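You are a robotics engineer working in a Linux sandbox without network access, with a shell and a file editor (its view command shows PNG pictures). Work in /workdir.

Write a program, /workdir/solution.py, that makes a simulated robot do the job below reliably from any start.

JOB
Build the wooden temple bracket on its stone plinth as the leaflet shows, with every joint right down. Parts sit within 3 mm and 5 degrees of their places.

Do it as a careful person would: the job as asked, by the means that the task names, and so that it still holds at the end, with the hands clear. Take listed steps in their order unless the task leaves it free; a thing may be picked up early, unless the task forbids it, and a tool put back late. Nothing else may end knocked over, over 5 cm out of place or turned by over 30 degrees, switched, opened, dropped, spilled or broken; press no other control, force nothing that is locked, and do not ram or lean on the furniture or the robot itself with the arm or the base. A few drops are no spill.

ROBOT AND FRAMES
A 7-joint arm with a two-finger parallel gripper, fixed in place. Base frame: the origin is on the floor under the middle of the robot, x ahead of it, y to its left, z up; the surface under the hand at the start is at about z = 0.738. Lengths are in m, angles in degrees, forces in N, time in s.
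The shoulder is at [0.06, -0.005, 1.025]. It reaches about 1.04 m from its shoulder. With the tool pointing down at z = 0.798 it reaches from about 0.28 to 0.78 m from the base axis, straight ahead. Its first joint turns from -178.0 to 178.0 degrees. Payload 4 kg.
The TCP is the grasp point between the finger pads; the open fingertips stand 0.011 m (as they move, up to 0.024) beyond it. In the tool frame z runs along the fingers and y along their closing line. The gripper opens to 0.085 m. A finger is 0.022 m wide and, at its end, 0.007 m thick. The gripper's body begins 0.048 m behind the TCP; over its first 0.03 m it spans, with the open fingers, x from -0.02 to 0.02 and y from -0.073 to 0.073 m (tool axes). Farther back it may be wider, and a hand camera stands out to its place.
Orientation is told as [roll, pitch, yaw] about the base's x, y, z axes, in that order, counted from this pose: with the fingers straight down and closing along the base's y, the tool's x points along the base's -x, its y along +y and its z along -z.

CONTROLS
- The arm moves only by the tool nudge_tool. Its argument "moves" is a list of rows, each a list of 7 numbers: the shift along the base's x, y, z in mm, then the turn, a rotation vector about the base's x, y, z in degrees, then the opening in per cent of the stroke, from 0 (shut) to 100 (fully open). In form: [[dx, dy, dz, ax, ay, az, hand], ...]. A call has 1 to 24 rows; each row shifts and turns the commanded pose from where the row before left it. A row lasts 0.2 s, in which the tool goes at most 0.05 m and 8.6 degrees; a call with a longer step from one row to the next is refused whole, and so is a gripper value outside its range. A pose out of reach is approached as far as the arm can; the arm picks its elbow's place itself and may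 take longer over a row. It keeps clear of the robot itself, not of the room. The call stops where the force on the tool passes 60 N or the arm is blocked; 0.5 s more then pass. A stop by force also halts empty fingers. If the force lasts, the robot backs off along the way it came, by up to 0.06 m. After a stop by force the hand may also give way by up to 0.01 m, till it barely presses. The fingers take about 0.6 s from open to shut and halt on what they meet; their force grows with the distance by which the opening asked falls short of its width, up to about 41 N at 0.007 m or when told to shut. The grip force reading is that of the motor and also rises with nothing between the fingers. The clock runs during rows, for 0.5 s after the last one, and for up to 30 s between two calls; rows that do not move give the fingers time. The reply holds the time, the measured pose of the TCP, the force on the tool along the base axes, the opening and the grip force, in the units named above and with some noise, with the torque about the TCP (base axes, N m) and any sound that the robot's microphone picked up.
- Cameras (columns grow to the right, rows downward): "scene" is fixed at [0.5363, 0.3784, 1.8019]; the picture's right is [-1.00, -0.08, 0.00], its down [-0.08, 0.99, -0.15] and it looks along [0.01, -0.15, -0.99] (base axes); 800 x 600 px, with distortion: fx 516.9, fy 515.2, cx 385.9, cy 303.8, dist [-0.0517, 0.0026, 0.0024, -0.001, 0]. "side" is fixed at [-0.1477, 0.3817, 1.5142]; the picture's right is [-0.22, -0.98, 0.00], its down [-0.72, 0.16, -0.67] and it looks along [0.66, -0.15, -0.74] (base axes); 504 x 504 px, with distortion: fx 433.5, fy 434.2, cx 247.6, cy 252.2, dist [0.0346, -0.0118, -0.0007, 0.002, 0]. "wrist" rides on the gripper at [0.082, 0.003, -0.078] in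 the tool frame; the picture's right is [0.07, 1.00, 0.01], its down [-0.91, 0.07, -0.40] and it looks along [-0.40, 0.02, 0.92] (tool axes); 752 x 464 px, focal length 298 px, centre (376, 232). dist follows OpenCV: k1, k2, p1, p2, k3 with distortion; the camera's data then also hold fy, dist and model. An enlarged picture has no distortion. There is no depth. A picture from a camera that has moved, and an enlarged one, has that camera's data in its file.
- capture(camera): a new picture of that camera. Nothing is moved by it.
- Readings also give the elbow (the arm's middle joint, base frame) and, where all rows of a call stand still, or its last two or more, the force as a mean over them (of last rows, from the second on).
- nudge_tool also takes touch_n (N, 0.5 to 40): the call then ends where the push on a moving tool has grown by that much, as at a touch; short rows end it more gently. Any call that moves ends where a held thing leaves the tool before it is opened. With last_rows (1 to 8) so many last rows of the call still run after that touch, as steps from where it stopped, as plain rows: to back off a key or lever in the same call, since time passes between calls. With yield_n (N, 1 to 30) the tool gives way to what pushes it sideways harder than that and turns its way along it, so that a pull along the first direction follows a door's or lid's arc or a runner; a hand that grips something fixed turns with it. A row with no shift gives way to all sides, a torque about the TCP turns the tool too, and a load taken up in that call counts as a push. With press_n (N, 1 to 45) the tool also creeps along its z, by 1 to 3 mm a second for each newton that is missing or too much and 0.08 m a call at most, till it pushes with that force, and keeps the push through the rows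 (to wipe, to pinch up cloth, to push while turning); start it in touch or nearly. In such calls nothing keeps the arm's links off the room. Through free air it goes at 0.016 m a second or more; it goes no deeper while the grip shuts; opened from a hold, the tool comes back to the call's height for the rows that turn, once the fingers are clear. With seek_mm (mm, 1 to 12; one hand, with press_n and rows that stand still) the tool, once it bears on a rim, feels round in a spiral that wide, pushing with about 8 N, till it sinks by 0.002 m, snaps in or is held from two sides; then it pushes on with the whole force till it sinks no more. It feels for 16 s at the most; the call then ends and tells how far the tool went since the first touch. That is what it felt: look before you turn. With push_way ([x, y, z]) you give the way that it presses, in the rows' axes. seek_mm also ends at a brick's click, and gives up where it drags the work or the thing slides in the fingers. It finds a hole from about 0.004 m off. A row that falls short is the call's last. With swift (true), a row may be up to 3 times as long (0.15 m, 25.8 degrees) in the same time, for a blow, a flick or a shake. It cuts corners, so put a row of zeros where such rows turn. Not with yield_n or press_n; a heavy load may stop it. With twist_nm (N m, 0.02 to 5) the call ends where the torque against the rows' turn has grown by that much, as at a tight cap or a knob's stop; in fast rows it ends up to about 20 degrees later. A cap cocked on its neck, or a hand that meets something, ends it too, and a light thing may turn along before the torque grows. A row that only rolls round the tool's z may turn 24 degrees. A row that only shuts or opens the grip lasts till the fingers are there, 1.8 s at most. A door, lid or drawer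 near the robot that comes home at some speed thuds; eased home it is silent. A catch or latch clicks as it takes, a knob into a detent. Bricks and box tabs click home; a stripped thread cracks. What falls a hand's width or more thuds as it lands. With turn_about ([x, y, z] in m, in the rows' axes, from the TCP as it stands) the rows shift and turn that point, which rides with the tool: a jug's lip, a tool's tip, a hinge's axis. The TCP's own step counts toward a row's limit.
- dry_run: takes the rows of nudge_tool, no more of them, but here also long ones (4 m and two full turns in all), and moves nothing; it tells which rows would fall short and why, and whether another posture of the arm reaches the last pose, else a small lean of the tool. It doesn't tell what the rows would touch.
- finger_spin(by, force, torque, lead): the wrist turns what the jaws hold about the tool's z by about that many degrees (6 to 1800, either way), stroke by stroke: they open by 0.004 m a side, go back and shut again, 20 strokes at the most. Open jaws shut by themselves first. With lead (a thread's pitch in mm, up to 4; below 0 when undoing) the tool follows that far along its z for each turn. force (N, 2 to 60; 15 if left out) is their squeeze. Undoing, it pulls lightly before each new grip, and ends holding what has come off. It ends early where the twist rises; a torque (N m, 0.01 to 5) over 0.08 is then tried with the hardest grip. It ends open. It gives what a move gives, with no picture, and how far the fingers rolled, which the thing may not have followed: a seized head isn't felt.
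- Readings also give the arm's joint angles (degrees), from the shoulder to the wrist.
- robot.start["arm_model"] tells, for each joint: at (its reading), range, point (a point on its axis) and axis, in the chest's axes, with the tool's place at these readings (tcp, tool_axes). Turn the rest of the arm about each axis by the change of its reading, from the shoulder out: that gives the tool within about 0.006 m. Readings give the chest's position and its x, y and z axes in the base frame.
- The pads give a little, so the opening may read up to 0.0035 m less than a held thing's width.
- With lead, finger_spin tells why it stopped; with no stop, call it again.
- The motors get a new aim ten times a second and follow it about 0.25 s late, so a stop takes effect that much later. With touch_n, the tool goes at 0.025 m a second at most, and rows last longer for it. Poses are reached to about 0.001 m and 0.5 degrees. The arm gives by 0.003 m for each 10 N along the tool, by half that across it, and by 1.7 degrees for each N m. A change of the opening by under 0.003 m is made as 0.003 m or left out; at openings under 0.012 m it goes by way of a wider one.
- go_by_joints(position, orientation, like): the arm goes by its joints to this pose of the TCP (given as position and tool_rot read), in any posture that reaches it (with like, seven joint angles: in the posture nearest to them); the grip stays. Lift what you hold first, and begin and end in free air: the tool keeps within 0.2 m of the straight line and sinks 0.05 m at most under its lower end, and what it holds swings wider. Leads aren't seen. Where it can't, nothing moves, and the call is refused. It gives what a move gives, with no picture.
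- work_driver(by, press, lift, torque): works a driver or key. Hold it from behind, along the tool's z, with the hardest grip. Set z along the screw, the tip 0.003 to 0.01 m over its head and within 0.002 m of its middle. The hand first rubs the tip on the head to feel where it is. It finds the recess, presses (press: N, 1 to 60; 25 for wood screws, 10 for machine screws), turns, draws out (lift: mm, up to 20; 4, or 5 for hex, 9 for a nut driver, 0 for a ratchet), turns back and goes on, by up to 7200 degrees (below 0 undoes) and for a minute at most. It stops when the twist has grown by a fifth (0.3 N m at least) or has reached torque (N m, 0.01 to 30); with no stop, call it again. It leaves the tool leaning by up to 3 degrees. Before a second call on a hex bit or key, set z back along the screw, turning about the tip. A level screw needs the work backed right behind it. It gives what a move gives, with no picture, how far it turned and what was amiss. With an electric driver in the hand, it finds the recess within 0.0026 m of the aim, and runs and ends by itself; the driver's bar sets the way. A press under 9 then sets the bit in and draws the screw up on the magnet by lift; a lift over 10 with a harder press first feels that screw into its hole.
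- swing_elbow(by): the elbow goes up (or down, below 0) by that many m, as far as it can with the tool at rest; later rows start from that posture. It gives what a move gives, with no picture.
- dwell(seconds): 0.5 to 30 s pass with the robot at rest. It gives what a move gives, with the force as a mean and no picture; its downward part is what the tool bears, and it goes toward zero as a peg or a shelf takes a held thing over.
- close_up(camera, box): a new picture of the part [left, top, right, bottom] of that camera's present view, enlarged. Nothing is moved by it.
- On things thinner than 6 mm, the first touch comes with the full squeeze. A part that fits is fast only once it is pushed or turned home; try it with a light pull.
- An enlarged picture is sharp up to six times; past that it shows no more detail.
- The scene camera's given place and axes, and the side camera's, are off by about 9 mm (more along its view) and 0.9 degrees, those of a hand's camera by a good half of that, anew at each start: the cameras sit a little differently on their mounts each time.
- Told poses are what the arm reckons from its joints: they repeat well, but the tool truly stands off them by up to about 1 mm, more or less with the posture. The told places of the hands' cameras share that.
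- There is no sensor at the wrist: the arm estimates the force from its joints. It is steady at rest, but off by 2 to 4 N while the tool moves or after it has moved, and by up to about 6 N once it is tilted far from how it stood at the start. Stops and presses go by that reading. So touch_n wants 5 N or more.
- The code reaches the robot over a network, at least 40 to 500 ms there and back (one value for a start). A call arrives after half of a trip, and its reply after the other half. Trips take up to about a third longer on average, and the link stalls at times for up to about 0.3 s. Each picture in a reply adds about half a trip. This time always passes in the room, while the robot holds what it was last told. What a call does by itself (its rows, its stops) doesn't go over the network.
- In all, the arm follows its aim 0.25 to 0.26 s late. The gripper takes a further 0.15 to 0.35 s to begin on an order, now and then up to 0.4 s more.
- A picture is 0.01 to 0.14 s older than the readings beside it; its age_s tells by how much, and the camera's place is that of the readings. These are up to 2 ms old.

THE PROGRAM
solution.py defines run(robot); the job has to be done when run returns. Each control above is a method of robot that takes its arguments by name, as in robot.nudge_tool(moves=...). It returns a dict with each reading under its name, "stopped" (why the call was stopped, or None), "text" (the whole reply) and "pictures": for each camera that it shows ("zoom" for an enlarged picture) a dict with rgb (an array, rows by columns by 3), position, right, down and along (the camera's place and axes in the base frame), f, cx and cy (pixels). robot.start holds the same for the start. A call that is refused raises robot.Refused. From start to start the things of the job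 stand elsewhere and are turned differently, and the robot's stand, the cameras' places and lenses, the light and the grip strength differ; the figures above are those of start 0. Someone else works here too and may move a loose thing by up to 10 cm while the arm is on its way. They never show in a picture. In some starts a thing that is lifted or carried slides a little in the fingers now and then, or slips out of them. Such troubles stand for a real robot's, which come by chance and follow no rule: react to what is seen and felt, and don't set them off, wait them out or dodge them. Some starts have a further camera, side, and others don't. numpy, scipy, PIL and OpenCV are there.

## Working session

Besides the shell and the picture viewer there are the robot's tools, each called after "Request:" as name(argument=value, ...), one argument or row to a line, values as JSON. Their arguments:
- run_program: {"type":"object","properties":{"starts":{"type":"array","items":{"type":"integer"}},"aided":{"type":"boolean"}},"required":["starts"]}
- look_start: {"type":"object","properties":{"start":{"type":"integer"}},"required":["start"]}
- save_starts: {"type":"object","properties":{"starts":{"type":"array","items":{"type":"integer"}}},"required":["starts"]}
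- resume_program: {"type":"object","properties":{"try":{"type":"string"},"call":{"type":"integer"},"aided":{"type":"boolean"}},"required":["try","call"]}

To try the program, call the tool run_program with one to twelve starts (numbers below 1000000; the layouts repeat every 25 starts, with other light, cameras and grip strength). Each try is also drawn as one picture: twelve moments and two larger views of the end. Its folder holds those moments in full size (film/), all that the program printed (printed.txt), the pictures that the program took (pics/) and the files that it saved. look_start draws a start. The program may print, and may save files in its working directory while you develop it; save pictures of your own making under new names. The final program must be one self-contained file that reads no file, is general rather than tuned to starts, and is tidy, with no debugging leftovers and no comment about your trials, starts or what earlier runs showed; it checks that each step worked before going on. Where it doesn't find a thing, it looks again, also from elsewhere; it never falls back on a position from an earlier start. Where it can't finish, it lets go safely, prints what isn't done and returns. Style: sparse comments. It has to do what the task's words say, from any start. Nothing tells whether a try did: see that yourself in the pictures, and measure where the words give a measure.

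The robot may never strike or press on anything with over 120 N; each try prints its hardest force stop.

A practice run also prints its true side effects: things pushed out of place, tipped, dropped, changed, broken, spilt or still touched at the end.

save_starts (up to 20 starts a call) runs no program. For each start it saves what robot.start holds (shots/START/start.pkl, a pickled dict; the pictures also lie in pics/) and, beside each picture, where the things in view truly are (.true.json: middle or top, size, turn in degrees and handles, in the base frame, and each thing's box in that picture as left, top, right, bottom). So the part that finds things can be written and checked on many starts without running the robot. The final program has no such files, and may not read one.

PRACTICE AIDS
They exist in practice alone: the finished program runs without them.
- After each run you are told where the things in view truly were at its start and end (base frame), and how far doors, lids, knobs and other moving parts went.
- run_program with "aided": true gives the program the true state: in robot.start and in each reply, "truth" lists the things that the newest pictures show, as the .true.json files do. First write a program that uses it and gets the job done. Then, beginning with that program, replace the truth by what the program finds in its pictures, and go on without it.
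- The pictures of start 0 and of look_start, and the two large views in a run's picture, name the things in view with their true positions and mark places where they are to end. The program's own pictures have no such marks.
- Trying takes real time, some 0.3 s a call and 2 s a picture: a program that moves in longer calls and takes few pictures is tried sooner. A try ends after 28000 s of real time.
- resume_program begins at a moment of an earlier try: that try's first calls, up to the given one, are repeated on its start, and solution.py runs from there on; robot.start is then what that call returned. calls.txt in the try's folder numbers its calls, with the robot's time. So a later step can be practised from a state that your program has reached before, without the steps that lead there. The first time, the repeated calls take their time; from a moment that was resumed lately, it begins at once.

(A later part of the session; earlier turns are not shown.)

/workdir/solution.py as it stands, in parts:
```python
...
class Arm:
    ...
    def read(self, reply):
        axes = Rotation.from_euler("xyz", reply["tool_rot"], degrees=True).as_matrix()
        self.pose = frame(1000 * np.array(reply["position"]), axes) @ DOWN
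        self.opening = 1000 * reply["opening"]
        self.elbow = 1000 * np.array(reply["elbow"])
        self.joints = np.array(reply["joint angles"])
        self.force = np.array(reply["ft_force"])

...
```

```bash
cd /workdir; cat dev/build.sh; dev/build.sh final; wc solution.py; python -c "import ast;ast.parse(open('solution.py').read())"; sed -n 1,520p solution.py
```

```text
#!/bin/bash
# build.sh: debug build; build.sh final: DEBUG lines stripped
cd /workdir
if [ "$1" = final ]; then cat src/[a-z]_*.py | grep -v DEBUG > solution.py; else cat src/[a-z]_*.py dev/x_state.py dev/x_debug.py "$@" > solution.py; fi
python -m py_compile solution.py && wc -l solution.py
2346 solution.py
  2346  13584 116225 solution.py
"""Builds the temple bracket on its plinth. Lengths are in mm, angles in degrees."""
import collections
import contextlib
import copy
import functools
import itertools

import cv2
import numpy as np
from scipy import ndimage
from scipy.optimize import least_squares
from scipy.spatial import ConvexHull, cKDTree
from scipy.spatial.transform import Rotation

X, Y, Z = np.eye(3)


class Trouble(Exception):
    """A step that did not work."""


def unit(v):
    return v / (np.linalg.norm(v, axis=-1, keepdims=True) + 1e-12)


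def wrap(angle, period=360.0):
    return (angle + period / 2) % period - period / 2


def heading(v):
    return np.degrees(np.arctan2(v[1], v[0]))


def frame(origin=(0, 0, 0), axes=np.eye(3)):
    T = np.eye(4)
    T[:3, :3], T[:3, 3] = axes, origin
    return T


def turn(vector):
    return frame(axes=cv2.Rodrigues(np.radians(np.asarray(vector, float)))[0])


def turn_of(T):
    return Rotation.from_matrix(T[:3, :3]).as_rotvec(degrees=True)


def turn_between(a, b):
    axis = np.cross(a, b)
    return turn(unit(axis) * heading([a @ b, np.linalg.norm(axis)]))


def nearest(poses, other):
    return max(poses, key=lambda pose: (pose * other)[:3, :3].sum())


def inverse(T):
    return frame(-T[:3, :3].T @ T[:3, 3], T[:3, :3].T)


def apply(T, points):
    return np.asarray(points, float) @ T[:3, :3].T + T[:3, 3]


def about(point, T):
    return frame(point) @ T @ frame(-np.asarray(point))


def toward(a, b, shift_share, turn_share):
    return frame(shift_share * (b - a)[:3, 3]) @ a @ turn(turn_share * turn_of(inverse(a) @ b))


def raised(T, height):
    return frame(height * Z) @ T


def tilt_of(T):
    return np.degrees(np.arccos(np.clip(T[2, 2], -1, 1)))


def levelled(T):
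    return frame(T[:3, 3]) @ turn(heading(T[:, 0]) * Z)


def span(reach, step):
    n = int(round(reach / step))
    return np.arange(-n, n + 1) * step


def box(xs, ys, zs):
    return np.array(list(itertools.product(xs, ys, zs)), float)


class Solids:
    """A union of convex solids."""

    def __init__(self, solids):
        self.solids = [np.asarray(s, float) for s in solids]
        self.hulls = [ConvexHull(s) for s in self.solids]
        planes = [np.unique(h.equations.round(6), axis=0) for h in self.hulls]
        self.first = np.cumsum([0] + [len(p) for p in planes[:-1]])
        self.planes = np.vstack(planes)
        self.corners = np.vstack(self.solids)
        self.low, self.high = self.corners.min(0), self.corners.max(0)
        self.middle, self.bounds = (self.low + self.high) / 2, box(*zip(self.low, self.high))
        self.radius = np.linalg.norm(self.high - self.middle)

    def depths(self, points):
        return points @ self.planes[:, :3].T + self.planes[:, 3]

    def distance(self, points):
        return np.maximum.reduceat(self.depths(points), self.first, axis=1).min(1)

    def crossings(self, points, rays, grow):
        """How far along each ray, as a share of it, the last solid ends; 0 where the ray meets none."""
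        slope = rays @ self.planes[:, :3].T + 1e-12
        cut = (grow - self.depths(points)) / slope
        enter = np.maximum.reduceat(np.where(slope < 0, cut, 0), self.first, axis=1)
        leave = np.minimum.reduceat(np.where(slope > 0, cut, 1), self.first, axis=1)
        return (leave * (enter < leave)).max(1)

    def hides(self, points, eye, shrink):
        """Tells for each point whether the line from it to the eye passes through a solid."""
        rays = eye - points + 1e-9
        ends = (self.low + shrink - points) / rays, (self.high - shrink - points) / rays
        near = np.maximum(np.minimum(*ends).max(1), 0) < np.maximum(*ends).min(1)
        if near.any():
            near[near] = self.crossings(points[near], rays[near], -shrink) > 0
        return near


BEVELS = {"stone": 1.2, "red": 0.8, "wood": 0.2, "blue": 0.42, "green": 0.42}


class Shape(Solids):
    """A part's form at nominal size, with points along its edges for matching pictures."""

    def __init__(self, colour, symmetry, body, pegs=()):
        super().__init__(list(body) + list(pegs))
        self.colour, self.symmetry = colour, symmetry
        self.body = Solids(body)
        self.spots = [(colour, self.face_points(self.body, 5.0))]
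        self.spots += [("wood", self.face_points(Solids([one]), 2.0)) for one in pegs]
        self.is_bar = self.high[0] > 2 * self.high[1]
        self.fair_match = 0.38 if colour == "stone" else 0.6 if self.is_bar else 0.52
        point, way, left, right = np.concatenate([e for h in self.hulls for e in self.edges(h)], axis=1)
        ring = np.radians(np.arange(2.6, 360, 5))
        across = np.cross(way, left)
        filled = np.mean([self.distance(point + 0.05 * (np.cos(a) * left + np.sin(a) * across)) < 0
                          for a in ring], axis=0)
        real = (np.abs(filled - 0.5) > 0.01) & (filled < 0.95)
        self.points, self.ways, self.left, self.right = point[real], way[real], left[real], right[real]
        bend = (self.left * self.right).sum(1)
        self.sharp = bend < 0.8
        self.convex = filled[real] < 0.5
        bevelled = self.convex & self.sharp & (self.body.distance(self.points) < 0.01)
        bevel = (BEVELS[colour] * (1 - bend) * bevelled)[:, None]
        self.left_lip = bevel * unit(bend[:, None] * self.left - self.right)
        self.right_lip = bevel * unit(bend[:, None] * self.right - self.left)
        self.skin = np.vstack([self.corners, self.points[self.sharp], self.spots[0][1]])

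    def face_points(self, solids, step):
        points = solids.middle + box(*[span(half, step) for half in solids.high - solids.middle])
        depths = solids.depths(points)
        nearest = np.abs(depths - solids.distance(points)[:, None]).argmin(1)
        gap = depths[np.arange(len(points)), nearest]
        points = (points - gap[:, None] * solids.planes[nearest, :3])[np.abs(gap) <= step / 2]
        return points[np.abs(self.distance(points)) < 0.01]

    @staticmethod
    def edges(hull):
        normals = hull.equations[:, :3]
        for i, k in itertools.product(range(len(normals)), range(3)):
            j = hull.neighbors[i, k]
            if j > i and normals[i] @ normals[j] < 0.999:
                a, b = hull.points[np.delete(hull.simplices[i], k)]
                length = np.linalg.norm(b - a)
                n = int(round(min(length / 2, 2.5 * length ** 0.5)))
                if length > 2.2:
                    t = (np.arange(n)[:, None] + 0.75) / (n + 0.5)
                    yield np.array(np.broadcast_arrays(a + t * (b - a), unit(b - a), normals[i], normals[j]))


HALF, SLOT, CHAMFER = 9.0, 9.3, 1.2
INNER, OUTER = 43.0, 82.0
SLAB, BOSS = 26.0, 34.0


def stack(*levels):
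    return np.vstack([box((-r, r), (-r, r), [z]) for r, z in levels])


def drum(*levels):
    a = np.radians(np.arange(0, 360, 10))
    return np.vstack([np.c_[r * np.cos(a), r * np.sin(a), 0 * a + z] for r, z in levels])


def peg(x, half, low, high):
    return stack((half, low), (half, high - CHAMFER), (half - CHAMFER, high)) + x * X


def block(foot, half, waist, floor, top, crossed):
    def ear(inner, z):
        return box((inner, half) if crossed else (-half, half), (inner, half), [z])

    one = np.vstack([ear(SLOT, floor), ear(SLOT, top - CHAMFER), ear(SLOT + CHAMFER, top)])
    ears = [one * (x, y, 1) for x in ((1, -1) if crossed else (1,)) for y in (1, -1)]
    return Shape("wood", 90 if crossed else 180, [stack((foot, 0), (half, waist), (half, floor))] + ears)


def bar(colour, height, end, notches, pegs=()):
    """Blue bars are notched from above, green ones from below."""
    mouth, back = (height, 0) if colour == "blue" else (0, height)
    lip = mouth + CHAMFER * np.sign(back - mouth)

    def cheek(x, side):
        return [(x + side * SLOT, back), (x + side * SLOT, lip), (x + side * (SLOT + CHAMFER), mouth)]

    starts = [[(-x, z) for x, z in end]] + [cheek(x, 1) for x in notches]
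    stops = [cheek(x, -1) for x in notches] + [end]
    outlines = [a + b for a, b in zip(starts, stops)]
    outlines += [list(itertools.product((x - SLOT, x + SLOT), (back, height / 2))) for x in notches]
    body = [[(x, y, z) for x, z in outline for y in (-HALF, HALF)] for outline in outlines]
    return Shape(colour, 180, body, [peg(x, 4, height, height + 6) for x in pegs])


def bracket_arm(colour, half, pegs):
    end = [(half - x, z) for x, z in ((0, 24), (0, 16), (1.9, 10.7), (5.9, 5.9), (13, 1.85), (24, 0))]
    return bar(colour, 24, end, [0], pegs)


def beam(colour):
    return bar(colour, 20, [(106, 20), (106, 5), (102, 0)], [-OUTER, OUTER])


SHAPES = {
    "plinth": Shape("stone", 90, [stack((64.7, 2), (64.7, SLAB)), drum((34, SLAB), (34, 29.3), (33.4, 30.3), (26, BOSS))],
                    [peg(0, 8, BOSS, 48)]),
    "column": Shape("red", 90, [drum((19, 0), (19, 50), (18.7, 51), (18, 51.7), (17, 52))], [peg(0, 7, 52, 62)]),
    "large cross block": block(19, 26, 11, 18, 30, True),
    "small cross block": block(11.5, 15, 7, 12, 20, True),
    "grooved block": block(11.5, 15, 7, 12, 20, False),
    "short blue arm": bracket_arm("blue", 58, (-INNER, INNER)),
    "short green arm": bracket_arm("green", 58, (-INNER, 0, INNER)),
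    "long blue arm": bracket_arm("blue", 97, (-OUTER, OUTER)),
    "long green arm": bracket_arm("green", 97, (-OUTER, OUTER)),
    "blue beam": beam("blue"),
    "green beam": beam("green"),
}


class Part:
    def __init__(self, kind, pose, scale):
        self.kind, self.shape, self.pose, self.scale = kind, SHAPES[kind], pose, scale
        self.quality = self.evidence = 0.0

    def at(self, pose):
        return Part(self.kind, pose, self.scale)

    def world(self, points):
        return apply(self.pose, np.asarray(points) * self.scale)

    def local(self, points):
        return apply(inverse(self.pose), points) / self.scale

    @property
    def centre(self):
        return self.world(self.shape.middle)

    @property
    def corners(self):
        return self.world(self.shape.corners)

    @property
    def bounds(self):
        return self.world(self.shape.bounds)

    @property
    def radius(self):
        return self.scale * self.shape.radius

    def holds(self, points):
        return (np.abs(self.local(points) - self.shape.middle) <= self.shape.high - self.shape.middle).all(-1)

    def hides(self, points, eye):
        return self.shape.hides(self.local(points), self.local(eye), 0.15)


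def alike(part):
    """The poses in which a part looks the same as it does now."""
    return [part.pose @ turn(yaw * Z) for yaw in range(0, 360, part.shape.symmetry)]


def mismatch(part, other):
    return min(np.linalg.norm(part.at(pose).bounds - other.bounds, axis=1).max() for pose in alike(part))


def gap_between(part, other):
    return part.shape.distance(part.local(other.world(other.shape.skin))).min()


def cover(part, other):
    """How many points of the other part are close over this one."""
    points = other.world(other.shape.skin)
    points = points[np.linalg.norm(points - part.centre, axis=1) < part.radius + 16]
    return np.count_nonzero(part.shape.crossings(part.local(points), -16 * part.pose[2, :3], -1.5))


def fingertip(opening):
    """How far the fingertips stand beyond the TCP."""
    return np.sqrt(57 ** 2 - (opening / 2 - 5) ** 2) - 32.5


def finger_boxes(opening):
    def link(half, *outline):
        return np.array([(x, y, z) for x in (-half, half) for y, z in outline])

    y, tip = opening / 2, fingertip(opening)
    side = [box((-11, 11), (y, y + 7), (tip - 38, tip)),
            box((-7.5, 7.5), (y + 7, y + 14), (tip - 38, tip - 6.5)),
            link(14, (y, tip - 37), (y + 15, tip - 37), (y + 31, tip - 47), (69, -68), (42, -85), (y, tip - 56)),
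            link(20, (y, tip - 56), (y + 11, tip - 56), (24, -85), (0, -85), (0, -48))]
    return side + [b * (1, -1, 1) for b in side]


class Mount:
    """The correction from a camera's told place to its true one."""

    def __init__(self):
        self.error = np.eye(4)


def told_pose(picture):
    u, _, vt = np.linalg.svd(np.array([picture["right"], picture["down"], picture["along"]]).T)
    return frame(1000 * np.array(picture["position"]), u @ vt)


class View:
    """A picture with its camera; the screen is the part of the robot that may stand in the way."""

    def __init__(self, picture, mount, screen=None):
        self.f, self.centre = picture["f"], np.array([picture["cx"], picture["cy"]], float)
        self.matrix = np.array([[self.f, 0, self.centre[0]], [0, self.f, self.centre[1]], [0, 0, 1]])
        self.rgb = np.ascontiguousarray(picture["rgb"], np.uint8)
        self.size = np.array(self.rgb.shape[1::-1])
        if picture.get("dist") is not None:
            lens = self.matrix.copy()
            lens[1, 1] = picture.get("fy", self.f)
            self.rgb = cv2.undistort(self.rgb, lens, np.array(picture["dist"], float), None, self.matrix)
        self.told = told_pose(picture)
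        self.mount, self.screen = mount, screen
        self.drift = np.zeros(3)

    @property
    def pose(self):
        pose = self.told @ self.mount.error
        pose[:3, 3] += self.drift
        return pose

    @property
    def eye(self):
        return self.pose[:3, 3]

    def project(self, points):
        q = apply(inverse(self.pose), points)
        return self.centre + self.f * q[..., :2] / np.maximum(q[..., 2:], 1.0)

    def rays(self, pixels):
        q = (np.asarray(pixels, float) - self.centre) / self.f
        return unit(np.concatenate([q, np.ones_like(q[..., :1])], axis=-1) @ self.pose[:3, :3].T)

    def ground(self, pixels, height):
        rays = self.rays(pixels)
        return self.eye + rays * ((height - self.eye[2]) / rays[..., 2])[..., None]

    def pixel_size(self, point):
        return max(apply(inverse(self.pose), point)[2], 30.0) / self.f

    def frames(self, part):
        pixels = self.project(part.bounds)
        return (pixels.max(0) > 0).all() and (pixels.min(0) < self.size).all()

    def near(self, part, scenery):
        """Those of the scenery that could hide some of the part."""
        sights = np.array([p.centre for p in [part, *scenery]]) - self.eye
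        sizes = np.arcsin(np.minimum([p.radius for p in [part, *scenery]] / np.linalg.norm(sights, axis=1), 1))
        apart = np.arccos(np.clip(unit(sights[1:]) @ unit(sights[0]), -1, 1))
        return list(itertools.compress(scenery, apart < sizes[1:] + sizes[0]))

    def silhouette(self, parts):
        mask = np.zeros(self.rgb.shape[:2], np.uint8)
        for part in filter(self.frames, parts):
            for solid in part.shape.solids:
                outline = cv2.convexHull((8 * self.project(part.world(solid))).astype(np.int32))
                cv2.fillConvexPoly(mask, outline, 1, shift=3)
        return mask

    def shows(self, points, parts=()):
        pixels = self.project(points)
        eye = self.eye
        seen = ((pixels > 3) & (pixels < self.size - 4)).all(1) & ((points - eye) @ self.pose[:3, 2] > 20)
        if self.screen is not None and seen.any():
            seen[seen] = ~self.screen.hides(points[seen], eye, -0.7)
        for part in parts:
            if seen.any():
                seen[seen] = ~part.hides(points[seen], eye)
        return seen

    def sample(self, pixels):
        maps = pixels.reshape(len(pixels), -1, 2).astype(np.float32)
        colours = cv2.remap(self.rgb, maps, None, cv2.INTER_LINEAR, borderMode=cv2.BORDER_REPLICATE)
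        return colours.reshape(pixels.shape[:-1] + (3,)).astype(np.float32)


class Trace:
    """A part's visible edge points in one view, with the picture's contrast across each."""

    def __init__(self, view, part, scenery, reach, stride):
        self.view, self.part = view, part
        shape = part.shape
        sight = part.local(view.eye) - shape.points
        left, right = (sight * shape.left).sum(1) > 0, (sight * shape.right).sum(1) > 0
        outline = (left != right) & shape.convex
        end_on = np.abs((unit(sight) * shape.ways).sum(1)) > 0.96
        index = np.flatnonzero((outline | (shape.sharp & (left | right))) & ~end_on)[::stride]
        index = index[view.shows(part.world(shape.points[index]), scenery)]
        self.count = len(index)
        if not self.count:
            return
        self.index, self.outline = index, outline[index]
        # A bevelled edge shows its farther lip as the outline where the bevel itself is in sight.
        on_left = ((sight * (shape.left + shape.right)).sum(1) > 0) != left
        share = np.where(outline, on_left, 0.5)[:, None]
        self.points = (shape.points + share * shape.left_lip + (1 - share) * shape.right_lip)[index]
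        self.weight = np.where(self.outline, 1.0, 0.5)
        world = part.world(self.points)
        self.origin = view.project(world)
        along = unit(view.project(part.world(self.points + 0.1 * shape.ways[index])) - self.origin)
        self.normal = along[:, ::-1] * (1, -1)
        self.mm = apply(inverse(view.pose), world)[:, 2] / view.f
        self.pixel = float(np.median(self.mm))
        self.half = int(reach / self.pixel) + 4
        steps = np.arange(-self.half - 1, self.half + 2)
        line = self.origin[:, None] + steps[:, None] * self.normal[:, None]
        colours = np.mean([view.sample(line + k * along[:, None]) for k in (-2, -1, 0, 1, 2)], axis=0)
        change = ndimage.gaussian_filter1d(colours, 0.9, axis=1, order=1, mode="nearest")[:, 1:-1]
        grey = change.mean(2)
        level = ndimage.uniform_filter1d(colours.mean(2), 15, axis=1, mode="nearest")[:, 1:-1]
        self.contrast = np.sqrt(grey ** 2 + 2 * ((change - grey[..., None]) ** 2).sum(2)) / (level + 30)
        usual = 0.012 if shape.colour == "stone" else 0.025
        excess = np.maximum(self.contrast - max(2.5 * np.percentile(self.contrast, 35), usual / 4), 0)
        self.strength = excess / (excess + usual)
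        before, here, after = self.contrast[:, :-2], self.contrast[:, 1:-1], self.contrast[:, 2:]
        self.peaks = self.strength[:, 1:-1] * ((here > before) & (here >= after))
        self.places = steps[2:-2] + np.clip(0.5 * (after - before) / np.maximum(2 * here - before - after, 1e-9), -1, 1)

    def offsets(self, world):
        return ((self.view.project(world) - self.origin) * self.normal).sum(-1)

    def slopes(self, world):
        """Pixels across the edge for each mm that a point moves in the base frame."""
        pose = self.view.pose
        q = apply(inverse(pose), world)
        slope = np.c_[self.normal, -(self.normal * q[:, :2]).sum(1) / q[:, 2]]
        return (slope * self.view.f / q[:, 2:]) @ pose[:3, :3].T

    def match(self, world, tolerance):
        """Gives the way to the likeliest picture edge, in mm, and how far to trust it."""
        gaps = (self.places - self.offsets(world)[:, None]) * self.mm[:, None]
        trust = self.peaks * np.exp(-0.5 * (gaps / max(tolerance, 0.8 * self.pixel)) ** 2)
        best = np.arange(self.count), trust.argmax(1)
        return gaps[best], trust[best]

    def agreement(self):
        """Sums of matched and of all edge weight, apart for edges along and across the part."""
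        trust = self.match(self.part.world(self.points), 0.3)[1]
        weight = np.where(self.outline, 1.0, 0.25)
        lengthwise = (np.abs(self.part.shape.ways[self.index, 0]) > 0.7).astype(int)
        return np.array([np.bincount(lengthwise, w, 2) for w in (weight * np.minimum(trust / 0.4, 1), weight)])


def trace_all(views, parts, others, reach, stride=1):
    scenery = list(parts) + [p for p in others if p not in parts]
    traces = [Trace(view, part, view.near(part, scenery), reach, stride)
              for view in views for part in parts if view.frames(part)]
    return [t for t in traces if t.count >= 6]


class Freedom:
    """A small rigid motion that a fit may give some parts, in the axes of a frame, with its likely size."""

    def __init__(self, parts, axes, spread):
        self.parts, self.axes, self.spread = list(parts), axes, np.array(spread, float) + 1e-5
        self.total = np.zeros(len(self.spread))

    def affects(self, trace):
        return trace.part in self.parts

    def columns(self, trace, world, slopes):
        return self.twist_columns(self.axes, world, slopes)

    @staticmethod
    def twist_columns(axes, world, slopes):
        return np.c_[slopes @ axes[:3, :3], np.radians(np.cross(world - axes[:3, 3], slopes) @ axes[:3, :3])]

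    def motion(self, step):
        shift, spin = step.reshape(2, 3) @ self.axes[:3, :3].T
        return frame(shift) @ about(self.axes[:3, 3], turn(spin))

    def advance(self, step):
        motion = self.motion(step)
        for part in self.parts:
            part.pose = motion @ part.pose
        self.axes = self.axes @ frame(step[:3])


class MountFreedom(Freedom):
    def __init__(self, mount, spread):
        super().__init__([], None, spread)
        self.mount = mount
```

```bash
cd /workdir; sed -n 521,1050p solution.py
```

```text
    def affects(self, trace):
        return trace.view.mount is self.mount

    def columns(self, trace, world, slopes):
        return -self.twist_columns(trace.view.pose, world, slopes)

    def advance(self, step):
        self.mount.error = self.mount.error @ frame(step[:3]) @ turn(step[3:])


class DriftFreedom(Freedom):
    """The arm's own error of place in the posture where some views were taken."""

    def __init__(self, views, spread):
        super().__init__([], None, [spread] * 3)
        self.views, self.total = views, views[0].drift.copy()

    def affects(self, trace):
        return trace.view in self.views

    def columns(self, trace, world, slopes):
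        return -slopes

    def advance(self, step):
        for view in self.views:
            view.drift = view.drift + step


class ScaleFreedom(Freedom):
    def __init__(self, parts, spread):
        super().__init__(parts, None, [spread])

    def columns(self, trace, world, slopes):
        return ((world - trace.part.pose[:3, 3]) * slopes).sum(1, keepdims=True)

    def advance(self, step):
        for part in self.parts:
            part.scale *= 1 + step[0]


def loose(part, shift, yaw, height=0.0, tilt=0.0):
    axes = frame(part.centre) @ turn(heading(part.pose[:, 0]) * Z)
    return Freedom([part], axes, [shift, shift, height, tilt, tilt, yaw])


class Tie:
    """A joint that keeps two parts together within its play; a bar may slide along a block's groove."""

    def __init__(self, upper, lower, on_upper, on_lower):
        ways = [Y] if upper.shape.is_bar and not lower.shape.is_bar else [X, Y]
        self.upper, self.lower, self.ways = upper, lower, np.repeat(ways, len(on_upper), axis=0) @ upper.pose[:3, :3].T
        self.on_upper, self.on_lower = np.tile([on_upper, on_lower], (len(ways), 1))
        self.slack = np.clip(self.gaps(), -0.6, 0.6)

    def gaps(self):
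        return ((self.lower.world(self.on_lower) - self.upper.world(self.on_upper)) * self.ways).sum(1)

    def columns(self, freedom):
        sign = (self.upper in freedom.parts) - (self.lower in freedom.parts)
        if not sign:
            return np.zeros((len(self.ways), len(freedom.spread)))
        return sign * freedom.columns(None, self.upper.world(self.on_upper), self.ways)


def fit(views, parts, freedoms, others=(), rounds=(1.0, 0.4), ties=()):
    """Moves the freedoms till the parts' edges lie on the pictures' edges, and rates each part."""
    bounds = np.cumsum([0] + [len(f.spread) for f in freedoms])
    slots = [np.arange(a, b) for a, b in zip(bounds, bounds[1:])]
    stiffness = np.concatenate([f.spread for f in freedoms]) ** -2
    for start in rounds:
        traces = trace_all(views, parts, others, 3 * start + 1)
        for tolerance in start * np.array([1, 1, 0.8, 0.65, 0.5, 0.5]):
            lhs, rhs = np.diag(stiffness), -stiffness * np.concatenate([f.total for f in freedoms])
            for trace in traces:
                active = [i for i, f in enumerate(freedoms) if f.affects(trace)]
                if active:
                    world = trace.part.world(trace.points)
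                    gaps, trust = trace.match(world, tolerance)
                    slopes = trace.slopes(world) * trace.mm[:, None]
                    J = np.hstack([freedoms[i].columns(trace, world, slopes) for i in active])
                    weighted = J.T * (trust * trace.weight / (0.3 ** 2 + (0.7 * trace.pixel) ** 2))
                    index = np.concatenate([slots[i] for i in active])
                    lhs[np.ix_(index, index)] += weighted @ J
                    rhs[index] += weighted @ gaps
            for tie in ties:
                J = np.hstack([tie.columns(freedom) for freedom in freedoms])
                lhs += J.T @ J / 0.4 ** 2
                rhs += J.T @ (tie.gaps() - tie.slack) / 0.4 ** 2
            step = np.linalg.solve(lhs, rhs)
            for freedom, slot in zip(freedoms, slots):
                freedom.advance(step[slot])
                freedom.total += step[slot]
    for part in parts:
        matched, total = sum((t.agreement() for t in traces if t.part is part), np.zeros((2, 2)))
        share = np.sqrt(total)
        part.evidence = total.sum()
        part.quality = float((matched / (total + 1e-9)) @ share / (share.sum() + 1e-9))


def search(views, freedom, reach, step, others=()):
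    """Tries a grid of motions within reach and makes the one that meets most edges; gives its score."""
    reach = np.array(reach, float)
    corners = apply(inverse(freedom.axes), np.vstack([p.corners for p in freedom.parts]))
    levers = [np.radians(np.linalg.norm(np.delete(corners, k, axis=1), axis=1).max()) for k in range(3)]
    steps = step / np.array([1, 1, 1] + levers)
    travel = np.linalg.norm(reach[:3]) + reach[3:] @ levers
    stride = 1 + sum(len(p.shape.points) for p in freedom.parts) // 500
    traces = trace_all(views, freedom.parts, others, 1.2 * travel + step, stride)
    grid = np.stack(np.meshgrid(*map(span, reach, steps), indexing="ij"), -1).reshape(-1, 6).astype(np.float32)
    scores, total = np.zeros(len(grid)), 5.0
    for trace in traces:
        world = trace.part.world(trace.points)
        J = freedom.columns(trace, world, trace.slopes(world)).astype(np.float32)
        width = max(0.7 * step / trace.pixel, 0.8)
        bell = np.exp(-0.5 * (span(2 * width, 1) / width) ** 2)
        peaks = np.pad(trace.peaks, ((0, 0), (1, 1)))
        table = np.exp(ndimage.grey_dilation(np.log(peaks + 1e-4), structure=np.log(bell)[None])).astype(np.float32)
        rows = np.arange(trace.count) * table.shape[1]
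        for k in range(0, len(grid), 4000):
            cells = np.clip(grid[k:k + 4000] @ J.T + (trace.half + 0.5), 0, 2 * trace.half).astype(np.int32)
            scores[k:k + 4000] += table.ravel()[cells + rows] @ trace.weight.astype(np.float32)
        total += trace.weight.sum()
    scores = scores / total - 0.01 * ((grid / (reach + 1e-9)) ** 2).sum(1)
    freedom.advance(grid[scores.argmax()].astype(float))
    return scores.max()


DOWN = np.diag([-1.0, 1, -1, 1])
STROKE = 85.0


def pointing(position, yaw, pitch=0.0):
    """A tool pose; a positive pitch brings the camera to the upper side."""
    return frame(position) @ turn(yaw * Z) @ DOWN @ turn(pitch * Y)


def limb(a, b, radius):
    way = unit(b - a)
    side = unit(np.cross(way, way[[1, 2, 0]] * (1, -2, 3)))
    ring = [radius * apply(turn(angle * way), side) for angle in range(0, 360, 45)]
    return np.vstack([a + ring, b + ring])


class Arm:
    def __init__(self, robot):
        self.robot = robot
        start = robot.start
        model = start["arm_model"]
        joints = 1000 * (np.vstack([model["point"], model["tcp"]])[1::2] + start["chest position"])
        self.shoulder = joints[0]
        self.upper, self.fore, self.hand = np.linalg.norm(np.diff(joints, axis=0), axis=1)
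        self.reach = self.upper + self.fore - 13
        self.mounts = {name: Mount() for name in start["pictures"]}
        self.read(start)
        self.aim, self.asked, self.strained = self.pose, self.opening, False
        self.first = {name: self.view(name, picture) for name, picture in start["pictures"].items()}
        self.camera = inverse(self.pose) @ self.first["wrist"].told
        lens = self.camera[:3, 3] + box((-21, 20), (-24, 24), (-42, 0))
        self.housing = Solids([limb(-102 * Z, -240 * Z, 42), limb(-235 * Z, -(self.hand + 45) * Z, 58),
                               box((-56, 20), (-19, 19), (-124, -83)), box((0, 80), (-46, 46), (-170, -138)),
                               np.vstack([lens, box([30], (-15, 15), (-132, -112))])])
        self.forearm = Solids([limb(0 * Z, self.fore * Z, 70)])

    def read(self, reply):
        axes = Rotation.from_euler("xyz", reply["tool_rot"], degrees=True).as_matrix()
        self.pose = frame(1000 * np.array(reply["position"]), axes) @ DOWN
        self.opening = 1000 * reply["opening"]
        self.elbow = 1000 * np.array(reply["elbow"])
        self.joints = np.array(reply["joint angles"])
        self.force = np.array(reply["ft_force"])

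    def wrist(self, tool):
        return apply(tool, -self.hand * Z)

    def posture(self, tool):
        """The elbow's place and the last joint's angle with the elbow up, or None out of reach."""
        line = self.wrist(tool) - self.shoulder
        length = np.linalg.norm(line)
        if not 270 < length < self.reach or np.hypot(*line[:2]) < 215 or np.hypot(*tool[:2, 3]) < 330:
            return None
        along = (self.upper ** 2 - self.fore ** 2 + length ** 2) / (2 * length)
        up = unit(Z - line * line[2] / length ** 2)
        elbow = line * along / length + up * np.sqrt(self.upper ** 2 - along ** 2)
        forearm = unit(line - elbow)
        hinge = np.cross(forearm, tool[:3, 2])
        if not -0.38 < forearm @ tool[:3, 2] < 0.98 or hinge @ np.cross(Z, line) < 0:
            return None
        return self.shoulder + elbow, heading([-hinge @ tool[:3, 1], hinge @ tool[:3, 0]])

    def leaned(self, tool, most, pivot=None):
        """The pose itself where it is in reach, else tipped by as little as will do."""
        pivot = tool[:3, 3] if pivot is None else pivot
        axis = unit(np.cross(tool[:3, 2], pivot - self.shoulder) * (1, 1, 0))
        for angle in sorted(span(most, 0.5 if most < 20 else 1.5), key=abs):
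            pose = about(pivot, turn(angle * axis)) @ tool
            if self.posture(pose):
                return pose
        return None

    def follow(self, poses, opening=None, pace=40.0, rest=0, **options):
        """Goes through the poses; tells whether the tool came to the last one unhindered."""
        if opening is not None:
            self.asked = opening
        hand = float(np.clip(100 * self.asked / STROKE, 0, 100))
        rows = []
        for a, b in zip([self.aim] + poses, poses):
            step = np.r_[b[:3, 3] - a[:3, 3], turn_of(b @ inverse(a))]
            n = 1 + int(max(np.linalg.norm(step[:3]) / pace, np.linalg.norm(step[3:]) / 8.5))
            rows += [(step / n).tolist() + [hand]] * n
            self.aim = b
        rows += [[0.0] * 6 + [hand]] * rest
        for k in range(0, len(rows), 24):
            reply = self.robot.nudge_tool(moves=rows[k:k + 24], **options)
            self.read(reply)
            short = "out of reach" in reply["text"]
            self.strained |= short
            if reply["stopped"] or short:
                self.aim = self.pose
                return False
        # The commanded pose creeps on long ways, so the reckoning leans on the reading.
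        self.aim = toward(self.aim, self.pose, min(1.0, 0.3 + np.abs(rows)[:, :6].sum() / 150), 0.3)
        return True

    def home_in(self, tool, tolerance, pace=8.0):
        """Goes to a pose near by, and corrects what is left till the reading is within the tolerance."""
        for _ in range(4):
            if not self.follow([tool], pace=pace, rest=1):
                raise Trouble("the hand was stopped on its way")
            if np.linalg.norm((self.pose - tool)[:3, 3] * (1, 1, 0.5)) < tolerance:
                return

    def grip(self, opening):
        return self.follow([], opening, rest=2)

    def sags(self):
        """Whether the hand's turns have swung the elbow far aside."""
        posture = self.posture(self.pose)
        return bool(posture) and posture[0][2] - self.elbow[2] > 90

    def raise_elbow(self):
        with contextlib.suppress(self.robot.Refused):
            self.read(self.robot.swing_elbow(by=0.3))

    def jump(self, tool):
        """Goes by the joints to a pose in free air, with the elbow up."""
        like = [heading(self.wrist(tool) - self.shoulder), 30, 0, 80, 0, 65, self.posture(tool)[1]]
        angles = Rotation.from_matrix((tool @ DOWN)[:3, :3]).as_euler("xyz", degrees=True)
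        self.read(self.robot.go_by_joints(position=(tool[:3, 3] / 1000).tolist(), orientation=angles.tolist(),
                                          like=[float(angle) for angle in like]))
        self.aim, self.strained = tool, False

    def view(self, camera, picture):
        solids = [apply(self.pose, b) for b in finger_boxes(self.opening)]
        if camera != "wrist":
            wrist = self.wrist(self.pose)
            solids += [limb(self.shoulder, self.elbow, 60), limb(self.elbow, wrist, 60),
                       limb(apply(self.pose, -70 * Z), apply(self.pose, -(self.hand + 50) * Z), 58),
                       apply(self.pose, box((0, 105), (-35, 35), (-190, -60)))]
        return View(picture, self.mounts[camera], Solids(solids))

    def picture(self, camera, window=None):
        # An enlarged picture has a colour cast of its own, so all of the hand's pictures are taken as such.
        if window is None and camera == "wrist":
            window = 0, 0, *self.first[camera].size
        if window is None:
            picture = self.robot.capture(camera=camera)["pictures"][camera]
        else:
            picture = self.robot.close_up(camera=camera, box=[int(edge) for edge in window])["pictures"]["zoom"]
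        if camera == "wrist":
            self.camera = toward(self.camera, inverse(self.pose) @ told_pose(picture), 0.12, 0.12)
            self.pose = told_pose(picture) @ inverse(self.camera)
        return self.view(camera, picture)

    def preview(self, camera, tool):
        """What a camera would have in sight with the tool at that pose."""
        view = copy.copy(self.first[camera])
        view.screen, view.drift = None, np.zeros(3)
        if camera == "wrist":
            view.told = tool @ self.camera
        return view

    def look(self, points, camera="wrist", border=8.0):
        """A picture, enlarged as far as it still holds the points."""
        view = self.preview(camera, self.pose)
        pixels = view.project(np.vstack([points + step for step in box(*[(-border, border)] * 3)]))
        low, high = np.clip([pixels.min(0), pixels.max(0)], 0, view.size)
        half = view.size * max(((high - low) / view.size).max(), 1 / 6) / 2
        middle = np.clip((low + high) / 2, half, view.size - half)
        return self.picture(camera, np.r_[middle - half, middle + half])


HUES = {"wood": (-58, 48), "red": (-12, 44), "blue": (132, 40), "green": (-146, 34)}


def chroma(rgb):
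    logs = np.log(rgb.astype(np.float32) + 8)
    return logs[..., ::2] - logs[..., 1:2]


def colour_masks(rgb, grey, least=0.16):
    red, blue = np.moveaxis(chroma(rgb) - grey, -1, 0)
    hue, vivid = heading([red, blue]), np.hypot(red, blue) > least
    masks = {name: vivid & (np.abs(wrap(hue - middle)) < half) for name, (middle, half) in HUES.items()}
    masks["wood"] &= red + 0.35 * blue < 0.21
    masks["red"] &= ~masks["wood"]
    return masks


def tinged(rgb, grey, colour):
    masks = colour_masks(rgb, grey, 0.11)
    return masks["wood"] | masks["red"] if colour in ("wood", "red") else masks[colour]


def grey_of(view, table_points):
    """The colour that the bare table has in this view."""
    points = table_points[view.shows(table_points)]
    colours = view.sample(view.project(points)) if len(points) > 20 else view.rgb[::8, ::8].reshape(-1, 3)
    return np.median(chroma(colours), axis=0)


def fan(centre, azimuths, radii):
    return np.array([centre + apply(turn(azimuth * Z), radius * X) for azimuth in azimuths for radius in radii])


def tenons_in(view, grey, centre, reach):
    """The plinth's foot for each patch of wood that could be its tenon."""
    masks = colour_masks(cv2.GaussianBlur(view.rgb, (0, 0), 0.8), grey)
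    vivid = np.any(list(masks.values()), axis=0)
    _, _, stats, middles = cv2.connectedComponentsWithStats((masks["wood"] | masks["red"]).astype(np.uint8))
    for stat, middle in zip(stats[1:], middles[1:]):
        foot = view.ground(middle, centre[2] + 42) - 42 * Z
        width, height, side = np.array([stat[2], stat[3], np.sqrt(stat[4])]) * view.pixel_size(foot + 42 * Z)
        if not 10 < side < 34 or max(width, height) > 1.8 * side or np.linalg.norm(foot - centre) > reach:
            continue
        ring = fan(foot + SLAB * Z, range(0, 360, 15), (36, 48))
        ring = view.project(ring[view.shows(ring)]).astype(int)
        if len(ring) >= 36 and vivid[ring[:, 1], ring[:, 0]].mean() <= 0.3:
            yield foot


def plinths_in(view, grey, centre, reach):
    for foot in tenons_in(view, grey, centre, reach):
        trials = [Part("plinth", frame(foot) @ turn(yaw * Z), scale)
                  for yaw in range(0, 90, 15) for scale in (0.87, 0.93, 0.99, 1.05, 1.11)]
        best = max(trials, key=lambda part: search([view], loose(part, 1, 1), [3, 3, 0, 0, 0, 8], 3.0))
        fit([view], [best], [loose(best, 5, 5, 0, 0.7), ScaleFreedom([best], 0.05)], rounds=(2.5, 1.5, 0.8))
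        if best.quality > 0.35:
            yield best


def find_plinth(views, table_points):
    """The plinth that most views agree on."""
    found = [part for view in views
             for part in plinths_in(view, grey_of(view, table_points), table_points.mean(0), 500)]
    backing = [sum(other.quality - 0.3 for other in found if mismatch(part, other) < 30) for part in found]
    if max(backing, default=0) < 0.5:
        return None
    leader = found[int(np.argmax(backing))]
    best = max((part for part in found if mismatch(part, leader) < 30), key=lambda part: part.quality)
    return best.at(levelled(best.pose))


def aim_camera(view, seen, true):
    """Corrects a camera's mount so that things seen at some places come to lie at their true ones."""
    pixels = view.project(seen)

    def errors(twist):
        view.mount.error = frame(12 * twist[:3]) @ turn(0.7 * twist[3:])
        return np.r_[(view.project(true) - pixels).ravel() * view.pixel_size(true[0]), twist]

    errors(least_squares(errors, np.zeros(6), loss="soft_l1", f_scale=3).x)


def plaque_shares(plinth, views, table_points, others):
    """For each side of the plinth, how much of the plaque's place is golden; NaN for a side not seen."""
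    shares = np.full(4, np.nan)
    for view, side in itertools.product(views, range(4)):
        spin = turn(90 * side * Z)
        points = plinth.world(apply(spin, box(span(30, 3), [-66], (10, 12, 14))))
        seen = view.shows(points, [plinth, *others])
        if seen.mean() > 0.3 and unit(view.eye - points.mean(0)) @ (plinth.pose @ spin)[:3, 1] < -0.2:
            golden = colour_masks(view.sample(view.project(points[seen])), grey_of(view, table_points))["wood"]
            shares[side] = np.fmax(shares[side], golden.mean())
    return shares


def laid(kind, scale, attitude, spot):
    """A part with that attitude, lying on the spot."""
    part = Part(kind, attitude, scale)
    return part.at(frame(spot - np.r_[part.centre[:2], part.corners[:, 2].min()]) @ attitude)


def widened(mask, size):
    return cv2.dilate(mask, np.ones((size, size)))


def opened(mask, size):
    return cv2.morphologyEx(mask, cv2.MORPH_OPEN, np.ones((size, size)))


def closed(mask, size):
    return cv2.morphologyEx(mask, cv2.MORPH_CLOSE, np.ones((size, size)))


class Plan:
    """A view laid flat at one height: the patches of colour that no known part accounts for."""

    CELL = 2.0

    def __init__(self, view, grey, centre, reach, known, clutter):
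        self.view, self.grey = view, grey
        self.origin, self.cells = centre - reach * (X + Y), int(2 * reach / self.CELL)
        quad = self.cells / 2 + np.float32([(-9, -9), (9, -9), (9, 9), (-9, 9)])
        self.warp = cv2.getPerspectiveTransform(quad, view.project(self.place(quad)).astype(np.float32))
        masks = colour_masks(cv2.GaussianBlur(view.rgb, (0, 0), 0.8), grey)
        masks = {colour: self.flat(mask, 0) for colour, mask in masks.items()}
        pegs, floor = widened(masks["wood"], 3), widened(opened(masks["wood"] | masks["red"], 45), 3)
        self.masks = {colour: (mask if colour == "wood" else closed(mask | pegs & closed(mask, 11), 5)) & (1 - floor)
                      for colour, mask in masks.items()}
        self.hidden = self.flat(view.silhouette([]), 1)
        tall = clutter[clutter[:, 2] > centre[2] + 70]
        for cell in (view.ground(view.project(tall[view.shows(tall)]), centre[2]) - self.origin)[:, :2] / self.CELL:
            cv2.circle(self.hidden, cell.astype(int).tolist(), 7, 1, -1)
        self.account_for(known)

    def place(self, cells):
        return self.origin + np.asarray(cells) * self.CELL @ np.eye(2, 3)

    def flat(self, mask, outside):
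        return cv2.warpPerspective(mask.astype(np.uint8), self.warp, (self.cells, self.cells), borderValue=outside,
                                   flags=cv2.WARP_INVERSE_MAP | cv2.INTER_NEAREST)

    def account_for(self, parts):
        self.hidden |= widened(self.flat(self.view.silhouette(parts), 0), 3)

    def patches(self, colour):
        mask = opened(self.masks[colour] & (1 - self.hidden), 3)
        labels = cv2.connectedComponents(widened(mask, 7 if colour in ("blue", "green") else 1))[1] * mask
        areas = np.bincount(labels.ravel()) * self.CELL ** 2
        return [np.argwhere(labels == k)[:, ::-1] for k in range(1, len(areas)) if 250 < areas[k] < 50000]

    def match(self, patch, parts):
        """Shifts each part till its outline best covers the patch; gives the scores."""
        half = int(1.2 * parts[0].radius / self.CELL) + 5
        corner = patch.min(0) - 3 * half // 2
        size = np.ptp(patch, axis=0) + 3 * half + 1
        value = 0.55 * cv2.getRectSubPix(self.hidden, size, corner + (size - 1) / 2).astype(np.float32)
        value[tuple((patch - corner).T[::-1])] = 1
        scores = []
        for part in parts:
            shadow = self.view.ground(self.view.project(part.world(part.shape.body.corners)), self.origin[2])
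            middle = (shadow.min(0) + shadow.max(0)) / 2
            outline = cv2.convexHull((8 * ((shadow - middle)[:, :2] / self.CELL + half)).astype(np.int32))
            inner = cv2.fillConvexPoly(np.zeros((2 * half + 1,) * 2, np.float32), outline, 1, shift=3)
            rim = widened(inner, 9) - inner
            table = cv2.matchTemplate(value, inner / inner.sum() - 0.4 * rim / rim.sum(), cv2.TM_CCORR)
            _, score, _, cell = cv2.minMaxLoc(table)
            part.pose = frame(self.place(corner + cell + half) - middle) @ part.pose
            scores.append(score)
        return np.array(scores)


def colours_at(views, part, spots, others):
    """The colours that the views show at some spots of a part."""
    points, colours = part.world(spots), [np.zeros((0, 3))]
    for view in filter(lambda v: v.frames(part), views):
        seen = view.shows(points, view.near(part, [part, *others]))
        if seen.any():
            colours.append(view.sample(view.project(points[seen])))
    return np.vstack(colours)


class Palette:
    """The colours of the table and of the parts as the hand's camera shows them."""

    def __init__(self, views, parts, table_points):
        self.grey, self.tints = np.median([grey_of(view, table_points) for view in views], axis=0), {}
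        for colour, (hue, _) in HUES.items():
            seen = [colours_at(views, p, p.shape.spots[0][1], parts) for p in parts if p.shape.colour == colour]
            usual = 0.5 * apply(turn(hue * Z), X)[:2]
            self.tints[colour] = np.median(chroma(np.vstack(seen)), axis=0) - self.grey if any(map(len, seen)) else usual

    def mask(self, rgb, colour):
        tints, tint = chroma(rgb) - self.grey, self.tints[colour]
        vivid, like = (0.6, 0.96) if colour == "wood" else (0.4, 0.87)
        return (tints @ tint > vivid * tint @ tint) & (unit(tints) @ unit(tint) > like)


def colour_agreement(views, grey, part, others):
    """The share of a part in sight that has its colour, for its body or its pegs, whichever is worse."""
    hits = [tinged(colours_at(views, part, spots, others), grey, colour) for colour, spots in part.shape.spots]
    return min((hit.mean() for hit in hits if len(hit) >= 8), default=0.0)


def guesses(plan, patch, kind, scale, level):
    shape, spot = SHAPES[kind], np.r_[plan.place(patch.mean(0))[:2], level]
    period, step = (180, 3) if shape.is_bar else (30, 30) if kind == "column" else (90, 10)
    parts = [laid(kind, scale, turn(yaw * Z), spot) for yaw in range(0, period, step)]
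    scores = plan.match(patch, parts)
    best = parts[scores.argmax()]
    return [best.at(best.pose @ turn(yaw * Z)) for yaw in range(0, shape.symmetry, period) if scores.max() > 0.5]


def settle(views, part, others, reach, size_doubt=0.0):
    """Fits a part that lies on a level top, from a rough guess; a bar may be farther off along its length."""
    along, yaw = (reach + 9, 3) if part.shape.is_bar else (reach, 15)
    search(views, loose(part, 1, 1), [along, reach, 0, 0, 0, yaw], 1.4, others)
    scale = part.scale
    fit(views, [part], [loose(part, 3, 8), ScaleFreedom([part], size_doubt)], others, rounds=(1.2, 0.6))
    part.scale = scale


def identify(plan, close_views, wanted, scale, level, known):
    """Finds upright parts of the wanted kinds in a plan; close_views gives the pictures to judge a place by."""
    found, refused = [], set()
    for colour in HUES:
        kinds = [kind for kind in SHAPES if kind in wanted and SHAPES[kind].colour == colour]
        while kinds and (patches := [p for p in plan.patches(colour) if p.tobytes() not in refused]):
            patch, others = patches[0], known + found
            refused.add(patch.tobytes())
            if np.hypot(*plan.place(patch.mean(0))[:2]) > 1000:
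                continue
            trials = [part for kind in kinds for part in guesses(plan, patch, kind, scale, level)]
            views = close_views(np.vstack([part.bounds for part in trials])) if trials else []
            for part in trials:
                settle(views, part, others, 5, 0.01)
                part.quality *= min(1, 0.5 + 0.7 * colour_agreement(views, plan.grey, part, others), part.evidence / 12)
            best = max(trials, key=lambda part: part.quality + 0.0003 * part.radius, default=None)
            if best and best.quality > 0.62 and not any(other.holds(best.centre) for other in others):
```

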